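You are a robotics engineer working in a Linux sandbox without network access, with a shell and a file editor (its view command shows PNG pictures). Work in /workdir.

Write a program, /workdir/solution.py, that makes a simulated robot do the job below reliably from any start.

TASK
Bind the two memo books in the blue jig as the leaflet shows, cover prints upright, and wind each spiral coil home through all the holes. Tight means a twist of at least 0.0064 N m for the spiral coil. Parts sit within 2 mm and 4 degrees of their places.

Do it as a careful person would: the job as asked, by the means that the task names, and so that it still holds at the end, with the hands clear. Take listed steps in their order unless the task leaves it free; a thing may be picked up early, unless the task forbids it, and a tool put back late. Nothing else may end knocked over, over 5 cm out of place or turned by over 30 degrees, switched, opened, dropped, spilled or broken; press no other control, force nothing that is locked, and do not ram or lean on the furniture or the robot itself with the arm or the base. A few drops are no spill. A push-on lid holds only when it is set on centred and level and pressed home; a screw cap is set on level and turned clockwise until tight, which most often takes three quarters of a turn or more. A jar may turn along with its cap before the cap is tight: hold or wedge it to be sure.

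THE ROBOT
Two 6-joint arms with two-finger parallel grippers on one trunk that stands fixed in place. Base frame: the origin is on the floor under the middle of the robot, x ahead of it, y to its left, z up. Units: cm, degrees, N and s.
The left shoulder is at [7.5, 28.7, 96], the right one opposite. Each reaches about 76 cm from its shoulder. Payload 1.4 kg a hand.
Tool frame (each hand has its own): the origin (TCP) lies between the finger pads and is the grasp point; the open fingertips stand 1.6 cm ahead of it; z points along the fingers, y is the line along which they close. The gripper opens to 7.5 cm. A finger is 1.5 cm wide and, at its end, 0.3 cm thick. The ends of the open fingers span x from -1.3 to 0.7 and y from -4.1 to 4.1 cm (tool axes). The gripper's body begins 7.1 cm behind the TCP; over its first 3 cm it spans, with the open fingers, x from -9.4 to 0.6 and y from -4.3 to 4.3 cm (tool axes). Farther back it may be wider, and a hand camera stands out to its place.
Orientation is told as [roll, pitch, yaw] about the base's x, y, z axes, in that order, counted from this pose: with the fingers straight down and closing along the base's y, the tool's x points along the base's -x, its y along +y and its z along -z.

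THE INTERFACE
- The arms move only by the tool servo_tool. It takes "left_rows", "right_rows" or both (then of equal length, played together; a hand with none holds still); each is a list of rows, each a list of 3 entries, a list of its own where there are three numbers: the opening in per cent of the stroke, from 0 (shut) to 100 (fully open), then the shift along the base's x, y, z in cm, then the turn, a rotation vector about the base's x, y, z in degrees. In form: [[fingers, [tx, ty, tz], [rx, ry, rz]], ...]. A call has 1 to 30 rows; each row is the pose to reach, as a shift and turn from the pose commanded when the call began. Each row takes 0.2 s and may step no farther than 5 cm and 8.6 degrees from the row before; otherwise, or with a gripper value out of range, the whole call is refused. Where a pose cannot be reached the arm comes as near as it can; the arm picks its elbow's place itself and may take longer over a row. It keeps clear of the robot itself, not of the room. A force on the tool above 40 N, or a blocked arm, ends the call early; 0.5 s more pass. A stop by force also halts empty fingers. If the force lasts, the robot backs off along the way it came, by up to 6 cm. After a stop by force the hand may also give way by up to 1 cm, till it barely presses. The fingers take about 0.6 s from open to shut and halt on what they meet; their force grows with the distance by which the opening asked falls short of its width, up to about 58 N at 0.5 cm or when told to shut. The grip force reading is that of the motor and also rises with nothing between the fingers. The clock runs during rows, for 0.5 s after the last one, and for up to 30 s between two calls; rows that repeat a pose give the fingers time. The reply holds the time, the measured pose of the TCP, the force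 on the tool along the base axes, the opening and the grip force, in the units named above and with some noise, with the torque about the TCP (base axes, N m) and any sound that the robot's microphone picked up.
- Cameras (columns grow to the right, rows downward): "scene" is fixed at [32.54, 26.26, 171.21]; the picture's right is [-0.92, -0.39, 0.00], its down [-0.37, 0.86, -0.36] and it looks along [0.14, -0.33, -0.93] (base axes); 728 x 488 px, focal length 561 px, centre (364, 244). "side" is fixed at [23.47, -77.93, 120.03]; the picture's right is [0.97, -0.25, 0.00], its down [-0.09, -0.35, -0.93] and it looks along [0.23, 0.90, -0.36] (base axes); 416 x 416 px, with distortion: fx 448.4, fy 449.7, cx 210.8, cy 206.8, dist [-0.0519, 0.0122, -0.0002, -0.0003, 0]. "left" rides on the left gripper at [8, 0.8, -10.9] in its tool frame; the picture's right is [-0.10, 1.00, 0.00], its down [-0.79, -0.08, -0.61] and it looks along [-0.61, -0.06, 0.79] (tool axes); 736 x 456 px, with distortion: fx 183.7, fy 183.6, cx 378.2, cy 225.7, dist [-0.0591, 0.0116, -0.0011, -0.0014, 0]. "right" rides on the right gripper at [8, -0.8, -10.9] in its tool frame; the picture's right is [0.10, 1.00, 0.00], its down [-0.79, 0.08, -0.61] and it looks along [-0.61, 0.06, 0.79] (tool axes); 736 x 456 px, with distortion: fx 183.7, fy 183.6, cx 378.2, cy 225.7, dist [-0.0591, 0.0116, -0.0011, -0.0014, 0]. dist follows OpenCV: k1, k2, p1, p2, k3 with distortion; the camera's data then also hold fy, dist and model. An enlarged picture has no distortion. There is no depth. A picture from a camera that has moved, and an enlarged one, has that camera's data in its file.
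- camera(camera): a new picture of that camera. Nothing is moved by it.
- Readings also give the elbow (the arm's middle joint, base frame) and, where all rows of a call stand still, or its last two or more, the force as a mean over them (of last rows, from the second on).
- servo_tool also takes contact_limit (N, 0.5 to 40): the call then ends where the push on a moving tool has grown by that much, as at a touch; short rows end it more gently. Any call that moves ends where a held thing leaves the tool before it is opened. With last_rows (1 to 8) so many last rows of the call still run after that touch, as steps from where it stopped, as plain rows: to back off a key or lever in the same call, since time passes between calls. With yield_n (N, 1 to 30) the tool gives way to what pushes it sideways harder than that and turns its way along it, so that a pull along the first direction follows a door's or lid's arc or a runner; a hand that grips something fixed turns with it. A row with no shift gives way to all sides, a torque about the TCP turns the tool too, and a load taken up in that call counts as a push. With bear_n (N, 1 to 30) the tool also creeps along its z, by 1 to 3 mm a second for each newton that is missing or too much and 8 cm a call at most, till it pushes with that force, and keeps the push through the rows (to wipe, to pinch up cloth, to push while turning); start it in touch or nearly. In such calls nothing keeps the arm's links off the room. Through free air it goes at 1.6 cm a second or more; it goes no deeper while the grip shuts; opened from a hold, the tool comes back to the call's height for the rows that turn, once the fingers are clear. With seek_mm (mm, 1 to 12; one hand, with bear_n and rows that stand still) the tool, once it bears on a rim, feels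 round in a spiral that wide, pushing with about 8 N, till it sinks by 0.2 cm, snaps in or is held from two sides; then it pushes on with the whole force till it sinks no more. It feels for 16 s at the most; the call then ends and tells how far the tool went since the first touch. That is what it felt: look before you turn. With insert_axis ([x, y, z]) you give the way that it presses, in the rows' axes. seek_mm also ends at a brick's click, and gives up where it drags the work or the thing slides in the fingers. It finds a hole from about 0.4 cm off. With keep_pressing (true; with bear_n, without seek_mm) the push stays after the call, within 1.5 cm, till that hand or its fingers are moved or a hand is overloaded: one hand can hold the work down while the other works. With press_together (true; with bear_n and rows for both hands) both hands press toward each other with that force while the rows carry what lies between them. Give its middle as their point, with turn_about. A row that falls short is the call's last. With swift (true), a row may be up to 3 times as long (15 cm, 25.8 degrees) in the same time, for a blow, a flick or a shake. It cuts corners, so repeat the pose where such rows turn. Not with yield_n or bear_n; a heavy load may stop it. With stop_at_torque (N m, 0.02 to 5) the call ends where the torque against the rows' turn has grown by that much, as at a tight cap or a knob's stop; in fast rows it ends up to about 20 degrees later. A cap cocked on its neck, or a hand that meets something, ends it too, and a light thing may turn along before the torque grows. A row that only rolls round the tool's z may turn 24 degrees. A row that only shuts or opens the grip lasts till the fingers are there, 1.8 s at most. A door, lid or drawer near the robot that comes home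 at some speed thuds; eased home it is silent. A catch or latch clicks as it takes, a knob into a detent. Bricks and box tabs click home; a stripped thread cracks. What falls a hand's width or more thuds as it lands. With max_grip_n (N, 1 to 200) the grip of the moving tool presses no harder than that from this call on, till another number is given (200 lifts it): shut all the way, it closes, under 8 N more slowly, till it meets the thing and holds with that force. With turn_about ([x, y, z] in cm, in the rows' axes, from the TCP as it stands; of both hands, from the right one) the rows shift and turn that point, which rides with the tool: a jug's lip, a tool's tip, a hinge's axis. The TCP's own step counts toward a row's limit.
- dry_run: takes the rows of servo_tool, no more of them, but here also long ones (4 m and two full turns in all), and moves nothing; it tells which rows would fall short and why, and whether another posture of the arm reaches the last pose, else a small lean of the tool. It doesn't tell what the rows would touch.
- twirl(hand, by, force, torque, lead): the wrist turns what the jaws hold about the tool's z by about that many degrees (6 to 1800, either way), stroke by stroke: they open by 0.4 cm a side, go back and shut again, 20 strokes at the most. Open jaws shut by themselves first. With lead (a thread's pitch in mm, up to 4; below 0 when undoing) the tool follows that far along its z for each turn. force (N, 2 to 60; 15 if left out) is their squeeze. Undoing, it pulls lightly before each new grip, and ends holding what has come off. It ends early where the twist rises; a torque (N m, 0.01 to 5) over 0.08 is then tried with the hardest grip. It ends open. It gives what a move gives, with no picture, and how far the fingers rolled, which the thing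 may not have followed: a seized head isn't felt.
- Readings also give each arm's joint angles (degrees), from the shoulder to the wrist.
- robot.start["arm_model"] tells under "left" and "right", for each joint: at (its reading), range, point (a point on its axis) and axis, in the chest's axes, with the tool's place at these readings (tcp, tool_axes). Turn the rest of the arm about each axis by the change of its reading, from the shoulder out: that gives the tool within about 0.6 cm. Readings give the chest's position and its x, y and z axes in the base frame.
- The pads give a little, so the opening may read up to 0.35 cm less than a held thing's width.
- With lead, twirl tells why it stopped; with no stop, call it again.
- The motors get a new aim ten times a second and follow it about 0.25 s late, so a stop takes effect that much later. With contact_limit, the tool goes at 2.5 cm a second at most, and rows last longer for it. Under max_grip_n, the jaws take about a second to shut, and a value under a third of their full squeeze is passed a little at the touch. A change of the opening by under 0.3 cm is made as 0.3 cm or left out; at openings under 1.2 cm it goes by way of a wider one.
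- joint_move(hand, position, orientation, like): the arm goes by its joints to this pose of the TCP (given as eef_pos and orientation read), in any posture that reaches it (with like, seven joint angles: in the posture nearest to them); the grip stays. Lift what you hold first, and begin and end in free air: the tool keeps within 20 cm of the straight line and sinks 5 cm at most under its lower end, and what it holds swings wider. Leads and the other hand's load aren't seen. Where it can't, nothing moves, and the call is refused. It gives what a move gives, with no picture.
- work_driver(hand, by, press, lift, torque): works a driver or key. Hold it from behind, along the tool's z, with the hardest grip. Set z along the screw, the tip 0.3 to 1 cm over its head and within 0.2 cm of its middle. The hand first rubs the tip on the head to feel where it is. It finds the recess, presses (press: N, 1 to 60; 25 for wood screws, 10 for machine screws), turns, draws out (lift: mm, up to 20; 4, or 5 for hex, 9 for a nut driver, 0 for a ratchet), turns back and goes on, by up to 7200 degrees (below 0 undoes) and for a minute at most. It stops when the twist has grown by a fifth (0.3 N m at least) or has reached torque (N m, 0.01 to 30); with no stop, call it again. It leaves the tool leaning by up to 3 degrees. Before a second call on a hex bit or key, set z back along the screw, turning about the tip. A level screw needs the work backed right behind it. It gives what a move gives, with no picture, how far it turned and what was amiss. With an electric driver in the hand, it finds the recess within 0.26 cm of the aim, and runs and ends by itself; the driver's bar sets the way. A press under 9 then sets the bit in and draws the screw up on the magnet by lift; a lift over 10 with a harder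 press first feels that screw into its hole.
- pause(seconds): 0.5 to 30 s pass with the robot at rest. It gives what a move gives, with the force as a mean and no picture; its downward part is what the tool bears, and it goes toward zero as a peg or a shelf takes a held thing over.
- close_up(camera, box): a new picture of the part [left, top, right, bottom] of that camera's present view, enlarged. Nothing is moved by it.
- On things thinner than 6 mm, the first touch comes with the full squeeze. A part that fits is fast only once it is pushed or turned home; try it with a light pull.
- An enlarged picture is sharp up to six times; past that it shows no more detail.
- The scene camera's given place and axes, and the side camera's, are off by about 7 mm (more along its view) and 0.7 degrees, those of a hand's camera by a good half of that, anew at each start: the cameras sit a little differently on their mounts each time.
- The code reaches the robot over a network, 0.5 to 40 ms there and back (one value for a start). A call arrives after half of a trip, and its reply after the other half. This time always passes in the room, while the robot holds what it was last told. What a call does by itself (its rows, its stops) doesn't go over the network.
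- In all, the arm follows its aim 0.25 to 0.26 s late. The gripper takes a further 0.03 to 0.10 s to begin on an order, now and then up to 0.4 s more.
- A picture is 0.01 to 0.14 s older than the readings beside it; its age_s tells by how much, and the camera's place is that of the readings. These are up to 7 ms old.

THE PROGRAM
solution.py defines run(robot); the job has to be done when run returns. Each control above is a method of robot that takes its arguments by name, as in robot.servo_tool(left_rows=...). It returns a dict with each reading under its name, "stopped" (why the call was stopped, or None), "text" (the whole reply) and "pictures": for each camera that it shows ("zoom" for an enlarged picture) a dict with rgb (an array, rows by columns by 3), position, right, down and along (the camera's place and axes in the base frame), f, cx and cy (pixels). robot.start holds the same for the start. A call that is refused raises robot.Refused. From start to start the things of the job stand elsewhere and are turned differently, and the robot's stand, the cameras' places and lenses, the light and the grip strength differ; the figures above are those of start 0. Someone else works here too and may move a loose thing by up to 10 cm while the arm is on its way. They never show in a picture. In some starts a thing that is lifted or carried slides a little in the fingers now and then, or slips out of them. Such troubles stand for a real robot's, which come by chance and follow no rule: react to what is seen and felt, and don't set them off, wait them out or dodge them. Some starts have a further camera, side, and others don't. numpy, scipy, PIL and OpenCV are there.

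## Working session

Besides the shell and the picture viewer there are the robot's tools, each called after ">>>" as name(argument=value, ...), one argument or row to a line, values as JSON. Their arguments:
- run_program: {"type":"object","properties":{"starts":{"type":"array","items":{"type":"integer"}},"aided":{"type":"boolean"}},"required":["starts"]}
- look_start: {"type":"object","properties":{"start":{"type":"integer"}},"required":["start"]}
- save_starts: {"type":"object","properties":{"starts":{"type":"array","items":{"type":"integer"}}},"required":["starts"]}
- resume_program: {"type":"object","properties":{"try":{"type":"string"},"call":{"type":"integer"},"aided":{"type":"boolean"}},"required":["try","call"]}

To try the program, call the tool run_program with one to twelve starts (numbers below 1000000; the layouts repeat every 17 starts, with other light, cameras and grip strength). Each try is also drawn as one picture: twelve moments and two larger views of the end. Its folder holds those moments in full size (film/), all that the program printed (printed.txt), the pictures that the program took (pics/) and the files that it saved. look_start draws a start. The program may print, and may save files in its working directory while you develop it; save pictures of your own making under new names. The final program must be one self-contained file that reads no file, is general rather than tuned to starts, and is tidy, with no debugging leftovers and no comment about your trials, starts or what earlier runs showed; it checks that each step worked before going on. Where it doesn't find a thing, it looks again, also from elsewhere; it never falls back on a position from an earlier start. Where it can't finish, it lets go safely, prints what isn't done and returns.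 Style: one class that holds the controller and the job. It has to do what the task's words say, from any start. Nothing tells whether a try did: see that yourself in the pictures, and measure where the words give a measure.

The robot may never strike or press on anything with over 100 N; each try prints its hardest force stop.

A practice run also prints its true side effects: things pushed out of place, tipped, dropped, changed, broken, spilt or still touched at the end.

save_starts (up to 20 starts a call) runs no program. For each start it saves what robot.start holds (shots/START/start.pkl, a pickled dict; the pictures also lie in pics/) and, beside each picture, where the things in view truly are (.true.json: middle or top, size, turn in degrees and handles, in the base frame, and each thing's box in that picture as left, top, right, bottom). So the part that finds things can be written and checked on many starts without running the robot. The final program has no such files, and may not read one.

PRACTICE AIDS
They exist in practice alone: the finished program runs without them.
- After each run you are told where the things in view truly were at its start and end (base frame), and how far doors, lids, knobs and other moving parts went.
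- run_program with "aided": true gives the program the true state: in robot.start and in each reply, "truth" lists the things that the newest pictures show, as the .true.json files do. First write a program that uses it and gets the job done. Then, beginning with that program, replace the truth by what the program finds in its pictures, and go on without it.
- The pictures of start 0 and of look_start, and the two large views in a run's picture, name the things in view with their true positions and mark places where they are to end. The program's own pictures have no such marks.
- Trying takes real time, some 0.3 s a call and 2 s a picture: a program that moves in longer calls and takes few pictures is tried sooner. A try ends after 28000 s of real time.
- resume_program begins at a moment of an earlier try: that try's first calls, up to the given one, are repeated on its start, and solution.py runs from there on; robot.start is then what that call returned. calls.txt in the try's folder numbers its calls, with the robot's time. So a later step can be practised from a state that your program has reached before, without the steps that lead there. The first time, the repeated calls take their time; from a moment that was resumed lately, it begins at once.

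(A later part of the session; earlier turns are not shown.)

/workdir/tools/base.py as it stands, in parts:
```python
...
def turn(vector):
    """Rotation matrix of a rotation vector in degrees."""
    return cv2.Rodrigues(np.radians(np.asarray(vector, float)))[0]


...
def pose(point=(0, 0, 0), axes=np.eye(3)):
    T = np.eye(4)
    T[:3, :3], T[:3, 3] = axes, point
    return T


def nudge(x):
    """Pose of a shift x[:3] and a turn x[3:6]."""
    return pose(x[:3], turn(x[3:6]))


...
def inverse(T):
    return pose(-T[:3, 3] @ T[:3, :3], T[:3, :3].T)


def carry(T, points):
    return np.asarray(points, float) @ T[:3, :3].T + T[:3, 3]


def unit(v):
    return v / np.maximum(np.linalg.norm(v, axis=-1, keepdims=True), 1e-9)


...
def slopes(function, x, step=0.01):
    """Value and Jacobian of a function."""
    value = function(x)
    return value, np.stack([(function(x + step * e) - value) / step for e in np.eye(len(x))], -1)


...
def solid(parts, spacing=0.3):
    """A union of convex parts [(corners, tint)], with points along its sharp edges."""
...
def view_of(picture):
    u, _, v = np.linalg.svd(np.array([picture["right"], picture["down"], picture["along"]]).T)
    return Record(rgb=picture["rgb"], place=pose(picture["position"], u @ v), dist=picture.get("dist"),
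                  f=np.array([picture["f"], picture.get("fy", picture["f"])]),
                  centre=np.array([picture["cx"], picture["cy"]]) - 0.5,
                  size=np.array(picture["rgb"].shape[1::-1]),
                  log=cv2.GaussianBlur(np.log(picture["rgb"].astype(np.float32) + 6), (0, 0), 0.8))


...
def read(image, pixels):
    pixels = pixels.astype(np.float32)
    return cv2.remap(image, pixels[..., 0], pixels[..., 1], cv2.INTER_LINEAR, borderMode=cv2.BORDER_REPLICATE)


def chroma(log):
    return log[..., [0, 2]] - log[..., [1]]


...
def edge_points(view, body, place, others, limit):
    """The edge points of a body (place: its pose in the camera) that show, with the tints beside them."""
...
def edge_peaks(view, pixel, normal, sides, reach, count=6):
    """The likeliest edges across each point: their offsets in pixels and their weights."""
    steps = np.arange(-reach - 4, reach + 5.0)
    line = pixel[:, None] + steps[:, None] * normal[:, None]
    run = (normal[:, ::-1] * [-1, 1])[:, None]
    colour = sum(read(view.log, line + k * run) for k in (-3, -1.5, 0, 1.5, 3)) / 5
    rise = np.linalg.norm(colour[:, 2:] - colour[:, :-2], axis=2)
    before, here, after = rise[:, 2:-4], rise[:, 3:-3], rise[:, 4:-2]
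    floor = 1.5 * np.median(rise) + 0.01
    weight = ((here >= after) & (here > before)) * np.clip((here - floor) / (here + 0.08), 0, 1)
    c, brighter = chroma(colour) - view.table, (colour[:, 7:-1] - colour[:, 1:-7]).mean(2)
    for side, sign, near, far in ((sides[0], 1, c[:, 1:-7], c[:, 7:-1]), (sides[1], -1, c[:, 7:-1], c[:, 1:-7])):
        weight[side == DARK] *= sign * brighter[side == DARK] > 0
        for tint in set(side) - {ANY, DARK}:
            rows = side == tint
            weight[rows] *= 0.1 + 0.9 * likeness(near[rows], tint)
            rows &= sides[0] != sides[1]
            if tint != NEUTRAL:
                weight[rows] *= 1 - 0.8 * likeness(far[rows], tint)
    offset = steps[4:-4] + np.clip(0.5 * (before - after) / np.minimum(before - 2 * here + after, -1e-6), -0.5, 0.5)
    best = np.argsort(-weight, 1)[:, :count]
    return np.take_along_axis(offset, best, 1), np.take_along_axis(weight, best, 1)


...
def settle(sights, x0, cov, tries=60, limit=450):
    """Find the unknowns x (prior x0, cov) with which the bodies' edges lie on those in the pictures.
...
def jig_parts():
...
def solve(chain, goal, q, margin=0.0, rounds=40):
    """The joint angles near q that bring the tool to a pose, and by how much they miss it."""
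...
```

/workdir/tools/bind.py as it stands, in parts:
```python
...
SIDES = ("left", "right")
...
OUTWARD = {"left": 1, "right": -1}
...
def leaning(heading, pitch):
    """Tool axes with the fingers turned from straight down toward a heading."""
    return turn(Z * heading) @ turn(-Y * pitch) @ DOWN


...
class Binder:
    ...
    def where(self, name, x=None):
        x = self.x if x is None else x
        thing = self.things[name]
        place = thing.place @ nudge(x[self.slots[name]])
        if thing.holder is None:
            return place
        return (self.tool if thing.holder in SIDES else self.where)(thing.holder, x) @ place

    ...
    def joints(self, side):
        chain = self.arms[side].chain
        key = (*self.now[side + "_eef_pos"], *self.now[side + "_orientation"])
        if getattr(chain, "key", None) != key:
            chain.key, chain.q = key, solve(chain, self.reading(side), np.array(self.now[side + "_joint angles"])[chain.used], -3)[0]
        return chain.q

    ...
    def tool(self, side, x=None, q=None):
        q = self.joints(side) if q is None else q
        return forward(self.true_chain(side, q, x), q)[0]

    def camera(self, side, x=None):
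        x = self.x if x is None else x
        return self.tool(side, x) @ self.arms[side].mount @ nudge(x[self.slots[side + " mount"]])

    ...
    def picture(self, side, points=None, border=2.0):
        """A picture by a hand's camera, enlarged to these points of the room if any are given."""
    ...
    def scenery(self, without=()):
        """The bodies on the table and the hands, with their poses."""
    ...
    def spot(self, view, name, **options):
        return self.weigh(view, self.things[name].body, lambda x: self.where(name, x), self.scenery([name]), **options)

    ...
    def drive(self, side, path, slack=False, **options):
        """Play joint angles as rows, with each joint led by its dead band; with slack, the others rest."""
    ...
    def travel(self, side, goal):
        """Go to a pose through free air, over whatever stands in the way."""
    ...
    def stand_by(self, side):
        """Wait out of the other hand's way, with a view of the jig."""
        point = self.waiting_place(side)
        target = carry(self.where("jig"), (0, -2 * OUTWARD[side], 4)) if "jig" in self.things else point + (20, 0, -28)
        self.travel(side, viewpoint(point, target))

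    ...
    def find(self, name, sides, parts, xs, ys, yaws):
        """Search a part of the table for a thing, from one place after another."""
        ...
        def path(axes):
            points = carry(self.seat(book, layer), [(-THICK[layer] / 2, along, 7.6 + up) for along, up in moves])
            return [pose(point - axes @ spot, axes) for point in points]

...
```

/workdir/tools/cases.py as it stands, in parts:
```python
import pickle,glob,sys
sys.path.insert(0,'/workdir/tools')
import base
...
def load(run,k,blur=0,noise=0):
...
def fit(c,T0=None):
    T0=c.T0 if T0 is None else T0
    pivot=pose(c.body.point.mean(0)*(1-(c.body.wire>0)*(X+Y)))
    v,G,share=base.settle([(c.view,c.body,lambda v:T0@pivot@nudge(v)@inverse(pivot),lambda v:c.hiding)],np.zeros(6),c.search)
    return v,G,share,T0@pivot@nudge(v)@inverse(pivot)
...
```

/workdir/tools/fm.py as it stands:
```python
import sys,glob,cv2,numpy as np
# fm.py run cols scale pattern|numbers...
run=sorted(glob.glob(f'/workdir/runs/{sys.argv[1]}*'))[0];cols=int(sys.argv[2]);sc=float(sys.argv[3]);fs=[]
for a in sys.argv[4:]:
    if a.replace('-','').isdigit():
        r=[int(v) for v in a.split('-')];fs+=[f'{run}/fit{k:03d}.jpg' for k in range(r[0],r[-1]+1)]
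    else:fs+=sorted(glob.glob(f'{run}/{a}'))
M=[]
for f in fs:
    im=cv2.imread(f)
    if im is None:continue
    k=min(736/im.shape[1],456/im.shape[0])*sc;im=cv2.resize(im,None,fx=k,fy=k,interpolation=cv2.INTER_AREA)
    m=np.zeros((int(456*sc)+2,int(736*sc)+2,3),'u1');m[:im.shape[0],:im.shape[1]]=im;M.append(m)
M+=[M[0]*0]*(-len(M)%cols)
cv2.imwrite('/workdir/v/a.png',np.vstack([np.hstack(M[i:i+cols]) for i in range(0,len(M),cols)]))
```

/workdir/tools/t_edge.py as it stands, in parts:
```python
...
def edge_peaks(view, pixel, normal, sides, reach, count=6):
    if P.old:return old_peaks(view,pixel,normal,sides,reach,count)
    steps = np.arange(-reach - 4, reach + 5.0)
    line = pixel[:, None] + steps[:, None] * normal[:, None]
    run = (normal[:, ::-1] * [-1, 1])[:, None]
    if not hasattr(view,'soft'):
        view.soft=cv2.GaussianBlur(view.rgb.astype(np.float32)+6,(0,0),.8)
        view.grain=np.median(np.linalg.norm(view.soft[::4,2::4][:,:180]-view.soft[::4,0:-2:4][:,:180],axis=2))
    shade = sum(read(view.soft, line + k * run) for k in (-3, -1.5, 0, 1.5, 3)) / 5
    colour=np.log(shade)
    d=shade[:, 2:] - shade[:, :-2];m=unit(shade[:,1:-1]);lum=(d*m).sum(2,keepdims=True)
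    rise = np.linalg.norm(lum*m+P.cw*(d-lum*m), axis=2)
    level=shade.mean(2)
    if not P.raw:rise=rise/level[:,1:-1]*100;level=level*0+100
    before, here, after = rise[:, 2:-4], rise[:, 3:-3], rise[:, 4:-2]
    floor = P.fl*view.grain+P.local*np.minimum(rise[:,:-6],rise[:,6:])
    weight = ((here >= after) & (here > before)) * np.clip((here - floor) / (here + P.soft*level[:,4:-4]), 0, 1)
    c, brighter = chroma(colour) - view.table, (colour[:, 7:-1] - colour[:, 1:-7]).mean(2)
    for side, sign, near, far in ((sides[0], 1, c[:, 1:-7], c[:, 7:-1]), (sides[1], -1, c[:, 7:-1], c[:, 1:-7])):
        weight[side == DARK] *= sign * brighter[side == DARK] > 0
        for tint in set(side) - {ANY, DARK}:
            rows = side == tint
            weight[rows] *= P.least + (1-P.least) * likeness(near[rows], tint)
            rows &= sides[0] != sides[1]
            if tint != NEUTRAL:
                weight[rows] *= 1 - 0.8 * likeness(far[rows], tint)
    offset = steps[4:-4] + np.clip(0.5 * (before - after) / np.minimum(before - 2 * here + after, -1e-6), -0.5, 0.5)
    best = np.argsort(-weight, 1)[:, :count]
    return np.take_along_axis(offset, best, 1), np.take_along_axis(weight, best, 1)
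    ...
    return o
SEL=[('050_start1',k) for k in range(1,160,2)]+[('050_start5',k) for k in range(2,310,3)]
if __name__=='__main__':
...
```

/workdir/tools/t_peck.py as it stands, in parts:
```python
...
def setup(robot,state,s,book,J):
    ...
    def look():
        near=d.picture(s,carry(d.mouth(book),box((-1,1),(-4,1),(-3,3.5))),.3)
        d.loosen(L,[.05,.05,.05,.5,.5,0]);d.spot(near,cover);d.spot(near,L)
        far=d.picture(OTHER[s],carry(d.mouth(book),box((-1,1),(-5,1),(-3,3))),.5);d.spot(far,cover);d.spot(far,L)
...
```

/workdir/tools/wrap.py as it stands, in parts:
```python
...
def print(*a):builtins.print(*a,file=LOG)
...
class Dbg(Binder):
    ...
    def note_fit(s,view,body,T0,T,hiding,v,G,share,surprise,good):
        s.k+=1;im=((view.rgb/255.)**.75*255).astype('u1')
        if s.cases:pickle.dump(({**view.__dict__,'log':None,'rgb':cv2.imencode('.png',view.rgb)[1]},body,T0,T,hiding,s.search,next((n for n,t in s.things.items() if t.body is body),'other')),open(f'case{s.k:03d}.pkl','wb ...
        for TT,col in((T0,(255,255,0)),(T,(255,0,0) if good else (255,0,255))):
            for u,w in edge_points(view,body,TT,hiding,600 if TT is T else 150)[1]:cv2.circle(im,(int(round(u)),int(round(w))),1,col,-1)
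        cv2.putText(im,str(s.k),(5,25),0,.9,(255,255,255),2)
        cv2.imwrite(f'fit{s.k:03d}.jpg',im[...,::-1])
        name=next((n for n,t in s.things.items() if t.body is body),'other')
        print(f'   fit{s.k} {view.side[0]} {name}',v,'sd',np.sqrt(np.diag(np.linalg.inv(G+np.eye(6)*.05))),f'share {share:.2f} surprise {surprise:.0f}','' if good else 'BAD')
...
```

```bash
cd /workdir; python3 - <<'E'
s=open('tools/base.py').read()
s=s.replace('''    u, _, v = np.linalg.svd(np.array([picture["right"], picture["down"], picture["along"]]).T)
    return Record(rgb=''','''    u, _, v = np.linalg.svd(np.array([picture["right"], picture["down"], picture["along"]]).T)
    soft = cv2.GaussianBlur(picture["rgb"].astype(np.float32) + 6, (0, 0), 0.8)
    return Record(rgb=''')
s=s.replace('''                  size=np.array(picture["rgb"].shape[1::-1]),
                  log=cv2.GaussianBlur(np.log(picture["rgb"].astype(np.float32) + 6), (0, 0), 0.8))''','''                  size=np.array(picture["rgb"].shape[1::-1]), soft=soft, log=np.log(soft),
                  grain=np.median(np.linalg.norm(soft[::4, 2:] - soft[::4, :-2], axis=2)))''')
a=s.index('    colour = sum(read(view.log, line');b=s.index('    c, brighter = chroma(colour)')
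s=s[:a]+'''    shade = sum(read(view.soft, line + k * run) for k in (-3, -1.5, 0, 1.5, 3)) / 5
    change, hue, colour = shade[:, 2:] - shade[:, :-2], unit(shade[:, 1:-1]), np.log(shade)
    rise = np.linalg.norm(2 * change - hue * (change * hue).sum(2, keepdims=True), axis=2)      # hue counts twice
    before, here, after = rise[:, 2:-4], rise[:, 3:-3], rise[:, 4:-2]
    strength = (here - 2 * view.grain) / (here + 0.08 * shade[:, 4:-4].mean(2))
    weight = ((here >= after) & (here > before)) * strength.clip(0)
'''+s[b:]
open('tools/base.py','w').write(s)
w=open('tools/wrap.py').read()
w=w.replace("{**view.__dict__,'log':None,","{**view.__dict__,'log':None,'soft':None,")
open('tools/wrap.py','w').write(w)
E
cat > tools/t_space.py <<'E'
import sys;sys.path.insert(0,'/workdir/tools')
from cases import *
parts=jig_parts();plate=solid(parts[:1]+parts[:1]);S=[solid(parts[1:6],.15),solid(parts[6:],.15)];whole=solid(parts)
R=[]
for run in('050_start1','050_start5','050_start7','050_start8','046'):
  for k in range(1,330):
    c=load(run,k)
    if c is None or c.name!='jig':continue
    v,G,s,T=fit(c)
    n=[len(edge_points(c.view,b,T,c.hiding,900)[0]) for b in S]
    if s<.55 or min(n)<150:continue
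    def pl(i):return lambda x:T@nudge(x[:6])@pose([(0,-x[6]/2,0),(0,x[6]/2,0),(x[7],x[8],x[9])][i])
    hid=lambda x:c.hiding+[(whole,T,-.08)]
    x,G,s=settle([(c.view,b,pl(i),hid) for i,b in enumerate(S+[plate])],np.zeros(10),np.diag(np.square([.15]*3+[.4]*3+[.1]*4)))
    sd=np.sqrt(np.diag(np.linalg.inv(G+np.diag(1/np.square([.5]*3+[1]*3+[.3]*4)))))
    R.append((c.view.side=='left',*x[6:],*sd[6:]))
R=np.array(R)
for side in(0,1):
    r=R[R[:,0]==side];print(side,len(r),'spacing, plate xyz',np.median(r[:,1:5],0).round(3).tolist(),'spread',np.std(r[:,1:5],0),'sd',np.median(r[:,5:],0))
    g=r[r[:,5]<.025];print('   best',len(g),np.percentile(g[:,1],[10,50,90]).round(3).tolist() if len(g) else '')
E
python3 tools/t_space.py; python3 - <<'E'
import sys;sys.path.insert(0,'/workdir/tools')
from cases import *
for run,n in(('050_start1',160),('050_start5',312)):
  for k in range(n):
    c=load(run,k)
    if c and 'sheet' in c.name:
        v,G,s,T=fit(c)
        if s<.7:print(run,k,c.view.side,c.name,v,'%.2f'%s)
E
```

```text
0 56 spacing, plate xyz [0.019, -0.025, -0.019, -0.029] spread [0.03 0.12 0.04 0.08] sd [0.05 0.07 0.09 0.11]
   best 3 [0.049, 0.056, 0.06]
1 60 spacing, plate xyz [0.002, -0.011, 0.001, -0.076] spread [0.02 0.16 0.06 0.09] sd [0.05 0.08 0.09 0.11]
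   best 15 [-0.004, 0.012, 0.034]
050_start5 223 left right sheet [ 0.02  0.35 -1.32  0.77  1.23  0.3 ] 0.60
050_start5 227 right right sheet [-0.2   0.05 -0.39 -0.22  0.37 -0.11] 0.43
050_start5 230 left right sheet [ 0.02 -0.   -0.01  0.26 -0.22  0.1 ] 0.48
050_start5 235 left right sheet [-0.01 -0.01  0.01  0.02 -0.12  0.04] 0.46
050_start5 240 left right sheet [ 0.04 -0.09  0.34  0.05 -0.19 -0.08] 0.48
050_start5 245 left right sheet [-0.03 -0.04  0.04  0.08  0.06 -0.06] 0.49
050_start5 247 right right sheet [-0.01 -0.1  -0.09 -0.22  0.14  0.05] 0.67
050_start5 250 left right sheet [-0.03 -0.02 -0.    0.07  0.14 -0.02] 0.43
050_start5 255 left right sheet [-0.01 -0.02  0.03  0.03  0.09 -0.08] 0.43
050_start5 260 left right sheet [-0.02 -0.01  0.01 -0.01  0.18 -0.03] 0.43
050_start5 264 left right sheet [ 0.07  0.03  0.04  0.02 -0.08  0.24] 0.40
050_start5 271 left right sheet [ 0.01  0.01 -0.01  0.07  0.18 -0.03] 0.49
050_start5 276 left right sheet [-0.   -0.    0.01  0.07  0.15 -0.03] 0.51
050_start5 281 right right sheet [0.   0.02 0.04 0.01 0.04 0.  ] 0.57
050_start5 289 right right sheet [-0.02  0.02  0.   -0.05  0.04  0.03] 0.67
050_start5 293 right right sheet [-0.01  0.02 -0.   -0.07 -0.03  0.04] 0.61
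050_start5 297 right right sheet [-0.   -0.   -0.    0.01 -0.01  0.01] 0.67
050_start5 304 right right sheet [-0.03  0.06 -0.01 -0.03 -0.04  0.09] 0.69
050_start5 306 right right sheet [ 0.02  0.02  0.    0.16 -0.36 -0.01] 0.63
050_start5 309 right right sheet [-0.01  0.01  0.01  0.1  -0.26  0.02] 0.58
```

```bash
cd /workdir; sed -n '/binding the right/,/hover right/p' runs/050_start5/log.txt | grep -v travel | cut -c1-150 | tail -22; python3 tools/fm.py 050_start5 3 0.7 222-223 225 227 230 232
```

```text
   fit220 r right load [-0.08 -0.08  0.05  0.08  0.05  0.  ] sd [0.02 0.02 0.01 0.34 0.41 4.47] share 0.63 surprise 1 
== picked right call 431 t=794.8
   watch 0.01 [72, 12, 8]
   fit221 l jig [0. 0. 0. 0. 0. 0.] sd [4.47 4.47 4.47 4.47 4.47 4.47] share 0.00 surprise 0 BAD
   fit222 l right load [-0.19  0.17 -0.33 -1.09  0.48  0.01] sd [0.06 0.33 0.01 0.93 0.91 4.47] share 0.75 surprise 1 
   fit223 l right sheet [ 0.18 -0.12  0.79 -0.28 -0.96 -0.14] sd [1.01 3.79 0.32 0.97 1.05 2.04] share 0.33 surprise 4 
   fit224 l right load [ 0.03  0.03  0.01 -0.07  0.06  0.03] sd [0.12 0.6  0.02 1.51 1.7  4.47] share 0.64 surprise 0 
   fit225 r right sheet [-0.08  0.03 -0.31 -0.13  0.58  0.45] sd [0.05 0.03 0.03 0.52 1.03 0.81] share 0.85 surprise 7 
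   fit226 r right load [-0.01 -0.04  0.21  0.17 -0.22 -0.  ] sd [0.06 0.05 0.02 0.8  0.96 4.47] share 0.53 surprise 8 
   edge 8.38 [-0.46 -0.04  1.27]
   fit227 r right sheet [-0.2   0.05 -0.39 -0.23  0.37 -0.11] sd [3.5  1.2  2.35 1.35 3.8  2.08] share 0.43 surprise 7 
   fit228 r right load [ 0.01 -0.03  0.05  0.01 -0.32 -0.  ] sd [0.08 0.03 0.03 0.51 0.48 4.46] share 0.62 surprise 2 
   ends229 [-0.31 -0.2 ] score 103
   fit230 l right sheet [ 0.01 -0.   -0.01  0.14 -0.25  0.09] sd [1.01 3.8  0.37 0.73 0.52 1.97] share 0.40 surprise 0 
   fit231 l right load [-0.01 -0.    0.02  0.05  0.04  0.01] sd [0.25 0.53 0.02 2.66 2.08 4.47] share 0.17 surprise 0 BAD
   edge 8.2 [-0.14 -0.21  0.57]
   fit232 r right sheet [ 0.18 -0.09  0.38  0.08 -0.5  -0.1 ] sd [3.49 1.19 1.87 1.25 3.65 2.3 ] share 0.91 surprise 11 
   fit233 r right load [-0.01 -0.01  0.02  0.03 -0.27 -0.  ] sd [0.07 0.03 0.03 0.44 0.41 4.46] share 0.71 surprise 1 
   ends234 [-0.46 -0.2 ] score 101
   fit235 l right sheet [-0.05  0.09 -0.35  0.07  0.11  0.11] sd [1.   3.79 0.41 0.81 0.54 1.95] share 0.62 surprise 10 
   fit236 l right load [ 0.02  0.18 -0.04  0.02 -0.31  0.08] sd [0.04 0.18 0.02 0.49 0.51 4.47] share 0.81 surprise 3 
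== hover right call 443 t=810.9
```

View /workdir/v/a.png

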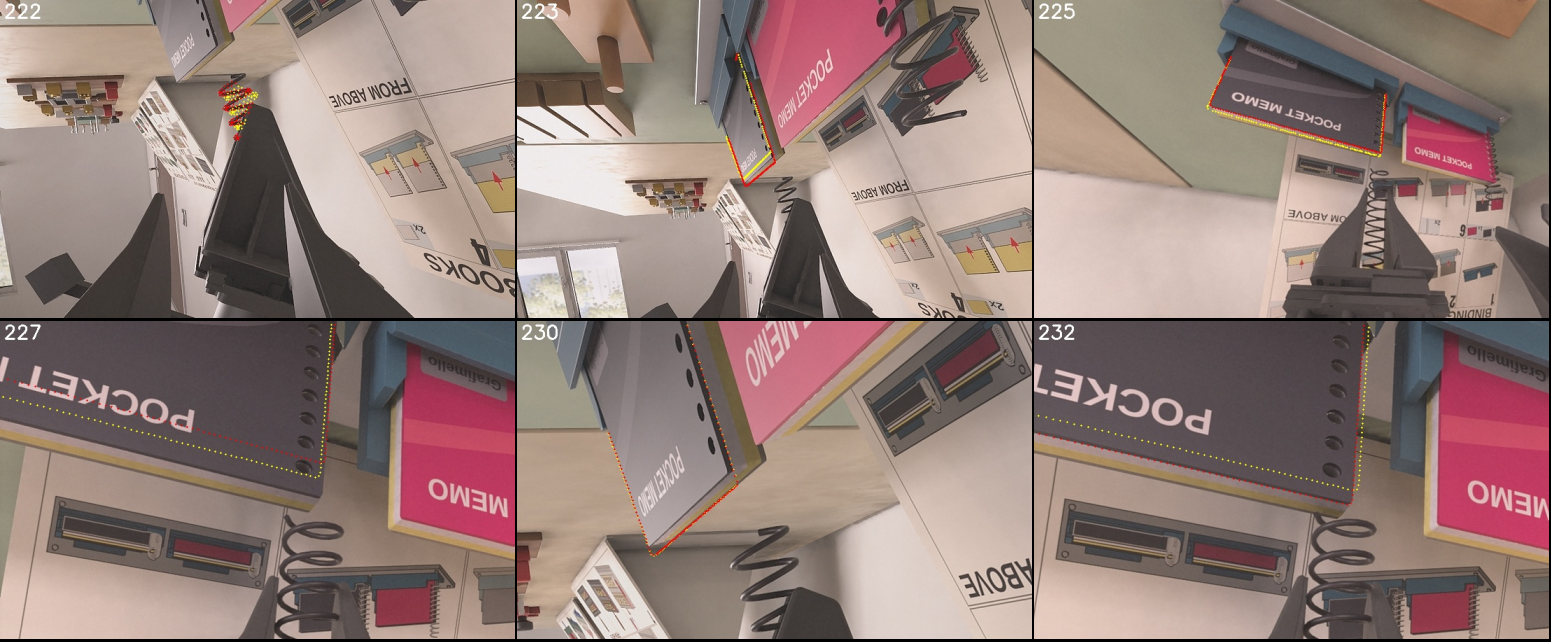

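```bash
cd /workdir; cat > solution.py <<'E'
import sys; sys.path.insert(0,'/workdir/tools')
from t_peck import *
def run(robot):
    o=setup(robot,'/workdir/runs/050_start5/state443.pkl','right','right',(52,-.5,74));d=o.d
    s='left';d.stand_by(s)
    for place in (0,1):
        d.travel(s,[pose(d.where("jig")[:3, 3] + (-9, 12, 20), turn(-Y * 20) @ leaning(-90, 30)),pose(d.where("jig")[:3, 3] + (-8, 10, 17),leaning(0,40))][place])
        d.look(s,'jig',border=3);q=d.joints(s).copy();print('q',q)
        body=d.things['jig'].body
        def measure():
            v=d.picture(s,carry(d.where('jig'),body.corners),1);C=inverse(d.camera(s));T0=C@d.where('jig')
            hid=[(b,C@at,.25) for b,at in d.scenery(['jig'])]
            x,G,share=settle([(v,body,lambda x:T0@nudge(x),lambda x:hid)],np.zeros(6),np.diag(np.square([.5]*3+[1]*3)),limit=1200)
            return d.joints(s).copy(),T0@nudge(x),G
        for j in range(6):
            M=[]
            for sign in(1,-1):
                e=np.eye(6)[j]*sign
                d.drive(s,[q+4*e,q+2*e,q+e,q]);M.append(measure())
            (qa,Ta,G),(qb,Tb,_)=M
            cam=lambda q:d.tool(s,q=q)@d.arms[s].mount
            J=d.where('jig');f=lambda x:gap(Tb,inverse(cam(qb+x))@cam(qa)@Ta)
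            r,A=slopes(f,np.zeros(6));a=A[:,j];w=-(a@G@r)/(a@G@a)
            allj=-np.linalg.solve(A.T@G@A+np.eye(6)/.3**2,A.T@G@r)
            print(place,j,'reading diff',qb-qa,'true extra %.2f +- %.2f'%(w,(a@G@a)**-.5),'all',allj)
E
```

```text
(no output)
```

>>> resume_program(
  try="050_start5",
  call=443,
)

```text
start 5: the program ran to its end; ended at 872 s after 53 calls; force stops 0; side effects: w coil is still touched; picture: runs/054_start5/film.png
truly, at the start (base frame, cm): back board middle [39.0, 19.5, 78.4], turned -77.0 degrees; squared block middle [35.5, 18.7, 78.4], turned -77.0 degrees; ruled block middle [32.0, 17.8, 78.4], turned -77.0 degrees; front cover middle [28.4, 17.0, 78.4], turned -77.0 degrees; back board middle [39.1, -16.3, 78.4], turned -82.0 degrees; squared block middle [35.5, -16.8, 78.4], turned -82.0 degrees; ruled block middle [32.0, -17.3, 78.4], turned -82.0 degrees; front cover middle [28.4, -17.8, 78.4], turned -82.0 degrees; spiral coil middle [41.0, 4.0, 80.1], turned -84.0 degrees; spiral coil middle [41.8, -4.0, 80.1], turned -84.0 degrees; sheet rack middle [33.8, -17.1, 75.3], turned -82.0 degrees; sheet rack middle [33.7, 18.2, 75.3], turned -77.0 degrees; peg board middle [41.4, 0.0, 76.1], turned -84.0 degrees; leaflet middle [66.7, 9.0, 87.3], turned -90.0 degrees
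truly, at the end (base frame, cm): back board middle [52.4, 7.1, 79.3], turned -90.0 degrees; squared block middle [52.1, 7.0, 79.4], turned -90.0 degrees; ruled block middle [51.7, 7.0, 79.5], turned -90.0 degrees; front cover middle [51.4, 7.0, 79.6], turned -90.0 degrees; back board middle [52.4, -8.4, 79.3], turned -90.0 degrees; squared block middle [52.1, -8.4, 79.4], turned -90.0 degrees; ruled block middle [51.7, -8.4, 79.5], turned -90.0 degrees; front cover middle [51.4, -8.4, 79.6], turned -90.0 degrees; spiral coil middle [52.3, 13.3, 81.0], turned -77.0 degrees; spiral coil middle [54.0, -2.4, 88.4], turned -66.0 degrees; leaflet middle [66.7, 9.0, 87.3], turned -90.0 degrees; peg board middle [41.4, -0.1, 76.1], turned -84.0 degrees; sheet rack middle [33.7, 18.2, 75.3], turned -77.0 degrees; sheet rack middle [33.4, -17.2, 75.3], turned -83.0 degrees
```

```bash
cd /workdir; cat runs/054*/log.txt | grep -v travel | sed 's/  */ /g' | cut -c1-170
```

```text
 fit237 l jig [ 0.01 -0.33 -0.39 -0.11 -0.01 -0.14] sd [0.02 0.04 0.07 0.25 0.38 0.09] share 0.83 surprise 6 
q [ 25.33 7.71 108.94 30.57 71.27 -67.13]
0 0 reading diff [-0.39 0.06 0.75 -0.25 -0.16 -0.01] true extra -0.37 +- 0.01 all [-0.33 -0.13 0.02 0.09 0.09 0.01]
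0 1 reading diff [ 0.01 0.35 -0.77 0.15 -0.03 -0.06] true extra -0.15 +- 0.01 all [-0.03 -0.11 -0.02 0. -0.02 -0.02]
0 2 reading diff [ 0.18 0.33 -0.37 -0.83 0.07 0.04] true extra -0.01 +- 0.01 all [ 0.01 0.03 -0. -0.02 0.01 -0.07]
0 3 reading diff [ 0.07 0.03 -0.06 -0.69 0.01 -0.11] true extra -0.08 +- 0.01 all [-0.04 0.08 -0.02 -0.1 0.04 0.04]
0 4 reading diff [-0.32 -0.02 0.44 -0.24 -0.26 0.2 ] true extra -0.62 +- 0.01 all [ 0.31 0. -0. 0.04 -0.15 0.06]
0 5 reading diff [-0.01 -0.05 -0.18 -0.09 -0.01 -0.29] true extra -0.18 +- 0.03 all [ 0.02 0.04 -0.02 -0.03 0.05 -0.1 ]
 fit238 l jig [ 0.23 0.12 0.08 0.03 -0.23 0.11] sd [0.02 0.01 0.02 0.12 0.33 0.11] share 0.78 surprise 0 
q [ 34.9 14.51 108.15 19.31 111.36 25.64]
1 0 reading diff [-0.22 -0.05 -0.32 0.51 -0.61 0.02] true extra -0.45 +- 0.01 all [-0.36 0. 0. -0.02 0.13 0.01]
1 1 reading diff [-0.07 -0.08 -0.37 -0.32 -0.03 -0.04] true extra -0.12 +- 0.00 all [ 0.07 -0.13 -0.03 0.05 0.04 0.02]
1 2 reading diff [ 0.03 0.27 -0.09 -0.79 0.02 0.01] true extra -0.02 +- 0.00 all [-0.01 -0.05 0.01 0.03 0.01 -0.01]
1 3 reading diff [ 0.03 -0.39 0.06 0.19 -0.01 0.02] true extra -0.10 +- 0.01 all [-0.02 0.04 -0.04 -0.07 0.02 -0.02]
1 4 reading diff [ 0.04 0.09 -0.05 0.03 -0.25 0.07] true extra -0.08 +- 0.01 all [-0.01 -0.07 0.02 0.02 -0.12 -0.02]
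1 5 reading diff [ 0.01 0.01 0.1 -0.08 0.16 -0.36] true extra -0.01 +- 0.02 all [ 0.01 -0.02 -0.02 0. 0.02 -0.11]
```

```bash
cd /workdir; cat > solution.py <<'E'
import sys; sys.path.insert(0,'/workdir/tools')
from wrap import *
def run(robot):
    d=Dbg(robot)
    for s in SIDES:d.stand_by(s);d.picture(s)
    d.find("jig", SIDES, jig_parts(), (35, 75), (-20, 30), (-6, 0, 6))
    for s in SIDES:
        d.spot(d.picture(s),'jig')
        d.travel(s,pose(d.where("jig")[:3, 3] + (-8, 10*OUTWARD[s], 19),leaning(0,40)))
        d.look(s,'jig',border=3);q=d.joints(s).copy()
        body=d.things['jig'].body
        def measure():
            v=d.picture(s,carry(d.where('jig'),body.corners),1);C=inverse(d.camera(s));T0=C@d.where('jig')
            hid=[(b,C@at,.25) for b,at in d.scenery(['jig'])]
            x,G,share=settle([(v,body,lambda x:T0@nudge(x),lambda x:hid)],np.zeros(6),np.diag(np.square([.5]*3+[1]*3)),limit=1200)
            return d.joints(s).copy(),T0@nudge(x),G
        for e0 in ([1,0,0,0,0,1],[1,1,0,0,1,0],[1,0,1,1,0,0]):
            M=[]
            for sign in(1,-1):
                e=np.array(e0)*sign
                d.drive(s,[q+4*e,q+2*e,q+e,q]);M.append(measure())
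            (qa,Ta,G),(qb,Tb,_)=M
            cam=lambda q:d.tool(s,q=q)@d.arms[s].mount
            f=lambda x:gap(Tb,inverse(cam(qb+x))@cam(qa)@Ta)
            r,A=slopes(f,np.zeros(6));A=A*e0
            allj=-np.linalg.solve(A.T@G@A+np.eye(6)/.3**2,A.T@G@r)
            print('PLAY',s,e0,'reading diff',qb-qa,'all',allj)
        d.stand_by(s)
E
```

```text
(no output)
```

>>> run_program(
  starts=[1,7],
)

```text
start 1: the program ran to its end; ended at 51 s after 40 calls; force stops 0; side effects: none; picture: runs/055_start1/film.png
truly, at the start (base frame, cm): back board middle [42.8, 25.0, 78.4], turned -96.0 degrees; squared block middle [39.3, 25.4, 78.4], turned -96.0 degrees; ruled block middle [35.7, 25.8, 78.4], turned -96.0 degrees; front cover middle [32.1, 26.2, 78.4], turned -96.0 degrees; back board middle [40.2, -16.8, 78.4], turned -93.0 degrees; squared block middle [36.6, -16.7, 78.4], turned -93.0 degrees; ruled block middle [33.0, -16.5, 78.4], turned -93.0 degrees; front cover middle [29.4, -16.3, 78.4], turned -93.0 degrees; spiral coil middle [36.4, 12.4, 80.1], turned -113.0 degrees; spiral coil middle [33.3, 5.0, 80.1], turned -113.0 degrees; peg board middle [34.8, 8.7, 76.1], turned -113.0 degrees; sheet rack middle [34.8, -16.6, 75.3], turned -93.0 degrees; sheet rack middle [37.5, 25.6, 75.3], turned -96.0 degrees; leaflet middle [66.7, -4.8, 87.3], turned -87.0 degrees
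truly, at the end (base frame, cm): back board middle [42.8, 25.0, 78.4], turned -96.0 degrees; squared block middle [39.3, 25.4, 78.4], turned -96.0 degrees; ruled block middle [35.7, 25.8, 78.4], turned -96.0 degrees; front cover middle [32.1, 26.2, 78.4], turned -96.0 degrees; back board middle [40.2, -16.8, 78.4], turned -93.0 degrees; squared block middle [36.6, -16.7, 78.4], turned -93.0 degrees; ruled block middle [33.0, -16.5, 78.4], turned -93.0 degrees; front cover middle [29.4, -16.3, 78.4], turned -93.0 degrees; spiral coil middle [36.4, 12.4, 80.1], turned -113.0 degrees; spiral coil middle [33.3, 5.0, 80.1], turned -113.0 degrees; sheet rack middle [34.8, -16.6, 75.3], turned -93.0 degrees; sheet rack middle [37.5, 25.6, 75.3], turned -96.0 degrees; peg board middle [34.8, 8.7, 76.1], turned -113.0 degrees; leaflet middle [66.7, -4.8, 87.3], turned -87.0 degrees; parts bin middle [12.0, 59.0, 109.3], turned 0.0 degrees

start 7: the program ran to its end; ended at 54 s after 40 calls; force stops 0; side effects: none; picture: runs/055_start7/film.png
truly, at the start (base frame, cm): back board middle [39.8, 31.9, 78.4], turned -101.0 degrees; squared block middle [36.3, 32.5, 78.4], turned -101.0 degrees; ruled block middle [32.7, 33.2, 78.4], turned -101.0 degrees; front cover middle [29.2, 33.9, 78.4], turned -101.0 degrees; back board middle [36.3, -14.9, 78.4], turned -126.0 degrees; squared block middle [33.4, -12.7, 78.4], turned -126.0 degrees; ruled block middle [30.5, -10.6, 78.4], turned -126.0 degrees; front cover middle [27.7, -8.5, 78.4], turned -126.0 degrees; spiral coil middle [35.3, 15.7, 80.1], turned -100.0 degrees; spiral coil middle [33.9, 7.8, 80.1], turned -100.0 degrees; sheet rack middle [34.5, 32.9, 75.3], turned -101.0 degrees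; sheet rack middle [32.0, -11.7, 75.3], turned -126.0 degrees; peg board middle [34.6, 11.7, 76.1], turned -100.0 degrees; leaflet middle [67.1, 14.2, 87.3], turned -92.0 degrees
truly, at the end (base frame, cm): back board middle [39.8, 31.9, 78.4], turned -101.0 degrees; squared block middle [36.3, 32.5, 78.4], turned -101.0 degrees; ruled block middle [32.7, 33.2, 78.4], turned -101.0 degrees; front cover middle [29.2, 33.9, 78.4], turned -101.0 degrees; back board middle [36.3, -14.9, 78.4], turned -126.0 degrees; squared block middle [33.4, -12.7, 78.4], turned -126.0 degrees; ruled block middle [30.5, -10.6, 78.4], turned -126.0 degrees; front cover middle [27.7, -8.5, 78.4], turned -126.0 degrees; spiral coil middle [35.3, 15.7, 80.1], turned -100.0 degrees; spiral coil middle [33.9, 7.8, 80.1], turned -100.0 degrees; sheet rack middle [32.0, -11.7, 75.3], turned -126.0 degrees; sheet rack middle [34.5, 32.9, 75.3], turned -101.0 degrees; peg board middle [34.6, 11.7, 76.1], turned -100.0 degrees; leaflet middle [67.1, 14.2, 87.3], turned -92.0 degrees
```

```bash
cd /workdir; grep -h PLAY runs/055*/log.txt | sed 's/  */ /g' | cut -c1-170
```

```text
PLAY left [1, 0, 0, 0, 0, 1] reading diff [ 0.31 -0.3 0.16 -0.11 -0.33 0.43] all [-0.39 -0. -0. -0. -0. -0.22]
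PLAY left [1, 1, 0, 0, 1, 0] reading diff [-0.05 -0.01 -0.29 0.53 0.16 0.01] all [-0.4 -0.05 -0. -0. -0.19 -0. ]
PLAY left [1, 0, 1, 1, 0, 0] reading diff [-0.06 -0.14 -0.04 -0.41 -0.45 -0.65] all [-0.36 -0. 0.08 -0.18 -0. -0. ]
PLAY right [1, 0, 0, 0, 0, 1] reading diff [-0.09 0.06 0.03 -0.23 -0.27 -0.2 ] all [-0.39 -0. -0. -0. -0. -0.1 ]
PLAY right [1, 1, 0, 0, 1, 0] reading diff [ 0.08 -0.09 0.07 -0.7 -0.12 -0.03] all [-0.37 -0.13 -0. -0. -0.12 -0. ]
PLAY right [1, 0, 1, 1, 0, 0] reading diff [-0.16 -0.15 -0.61 0.51 -0.5 0.02] all [-0.39 -0. 0.09 -0.11 -0. -0. ]
PLAY left [1, 0, 0, 0, 0, 1] reading diff [ 0.05 -0.01 0.03 -0.01 0.09 -0.16] all [-0.33 -0. -0. -0. -0. -0.15]
PLAY left [1, 1, 0, 0, 1, 0] reading diff [-0.16 0.02 0.02 -0.12 -0.3 0.02] all [-0.38 -0.1 -0. -0. -0.2 -0. ]
PLAY left [1, 0, 1, 1, 0, 0] reading diff [-0.02 -0.47 0.12 -0.53 -0.03 0.01] all [-0.33 -0. 0.07 -0.15 -0. -0. ]
PLAY right [1, 0, 0, 0, 0, 1] reading diff [ 0.23 0.02 -0.06 0.86 0.04 0.3 ] all [-0.35 -0. -0. -0. -0. -0.1 ]
PLAY right [1, 1, 0, 0, 1, 0] reading diff [-0.11 -0.44 0.12 -0.51 -0.46 -0.51] all [-0.4 -0.23 -0. -0. -0.1 -0. ]
PLAY right [1, 0, 1, 1, 0, 0] reading diff [ 0.27 -0.29 0.85 -0.42 0.09 0.29] all [-0.32 -0. 0.36 -0.4 -0. -0. ]
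```

```bash
cd /workdir; ls; ls tools; wc -l tools/base.py tools/bind.py tools/wrap.py; cat solution.py
```

```text
pics
runs
shots
solution.py
start0
tools
v
Js.pkl
__pycache__
arm.py
base.py
base_v1.py
bind.py
bind_v1.py
bind_v2.py
bind_v3.py
bind_v4.py
bind_v5.py
cases.py
core.py
dev.py
fm.py
jigfit0.py
jigfit1.py
kin.py
lg.sh
mont.py
reach.py
t_cal.py
t_coil.py
t_edge.py
t_end.py
t_fing.py
t_geo.py
t_hole.py
t_jig.py
t_lag.py
t_lag2.py
t_peck.py
t_reach.py
t_seek.py
t_space.py
t_up.py
t_up2.py
vis.py
wrap.py
  438 tools/base.py
  954 tools/bind.py
  104 tools/wrap.py
 1496 total
import sys; sys.path.insert(0,'/workdir/tools')
from wrap import *
def run(robot):
    d=Dbg(robot)
    for s in SIDES:d.stand_by(s);d.picture(s)
    d.find("jig", SIDES, jig_parts(), (35, 75), (-20, 30), (-6, 0, 6))
    for s in SIDES:
        d.spot(d.picture(s),'jig')
        d.travel(s,pose(d.where("jig")[:3, 3] + (-8, 10*OUTWARD[s], 19),leaning(0,40)))
        d.look(s,'jig',border=3);q=d.joints(s).copy()
        body=d.things['jig'].body
        def measure():
            v=d.picture(s,carry(d.where('jig'),body.corners),1);C=inverse(d.camera(s));T0=C@d.where('jig')
            hid=[(b,C@at,.25) for b,at in d.scenery(['jig'])]
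            x,G,share=settle([(v,body,lambda x:T0@nudge(x),lambda x:hid)],np.zeros(6),np.diag(np.square([.5]*3+[1]*3)),limit=1200)
            return d.joints(s).copy(),T0@nudge(x),G
        for e0 in ([1,0,0,0,0,1],[1,1,0,0,1,0],[1,0,1,1,0,0]):
            M=[]
            for sign in(1,-1):
                e=np.array(e0)*sign
                d.drive(s,[q+4*e,q+2*e,q+e,q]);M.append(measure())
            (qa,Ta,G),(qb,Tb,_)=M
            cam=lambda q:d.tool(s,q=q)@d.arms[s].mount
            f=lambda x:gap(Tb,inverse(cam(qb+x))@cam(qa)@Ta)
            r,A=slopes(f,np.zeros(6));A=A*e0
            allj=-np.linalg.solve(A.T@G@A+np.eye(6)/.3**2,A.T@G@r)
            print('PLAY',s,e0,'reading diff',qb-qa,'all',allj)
        d.stand_by(s)
```

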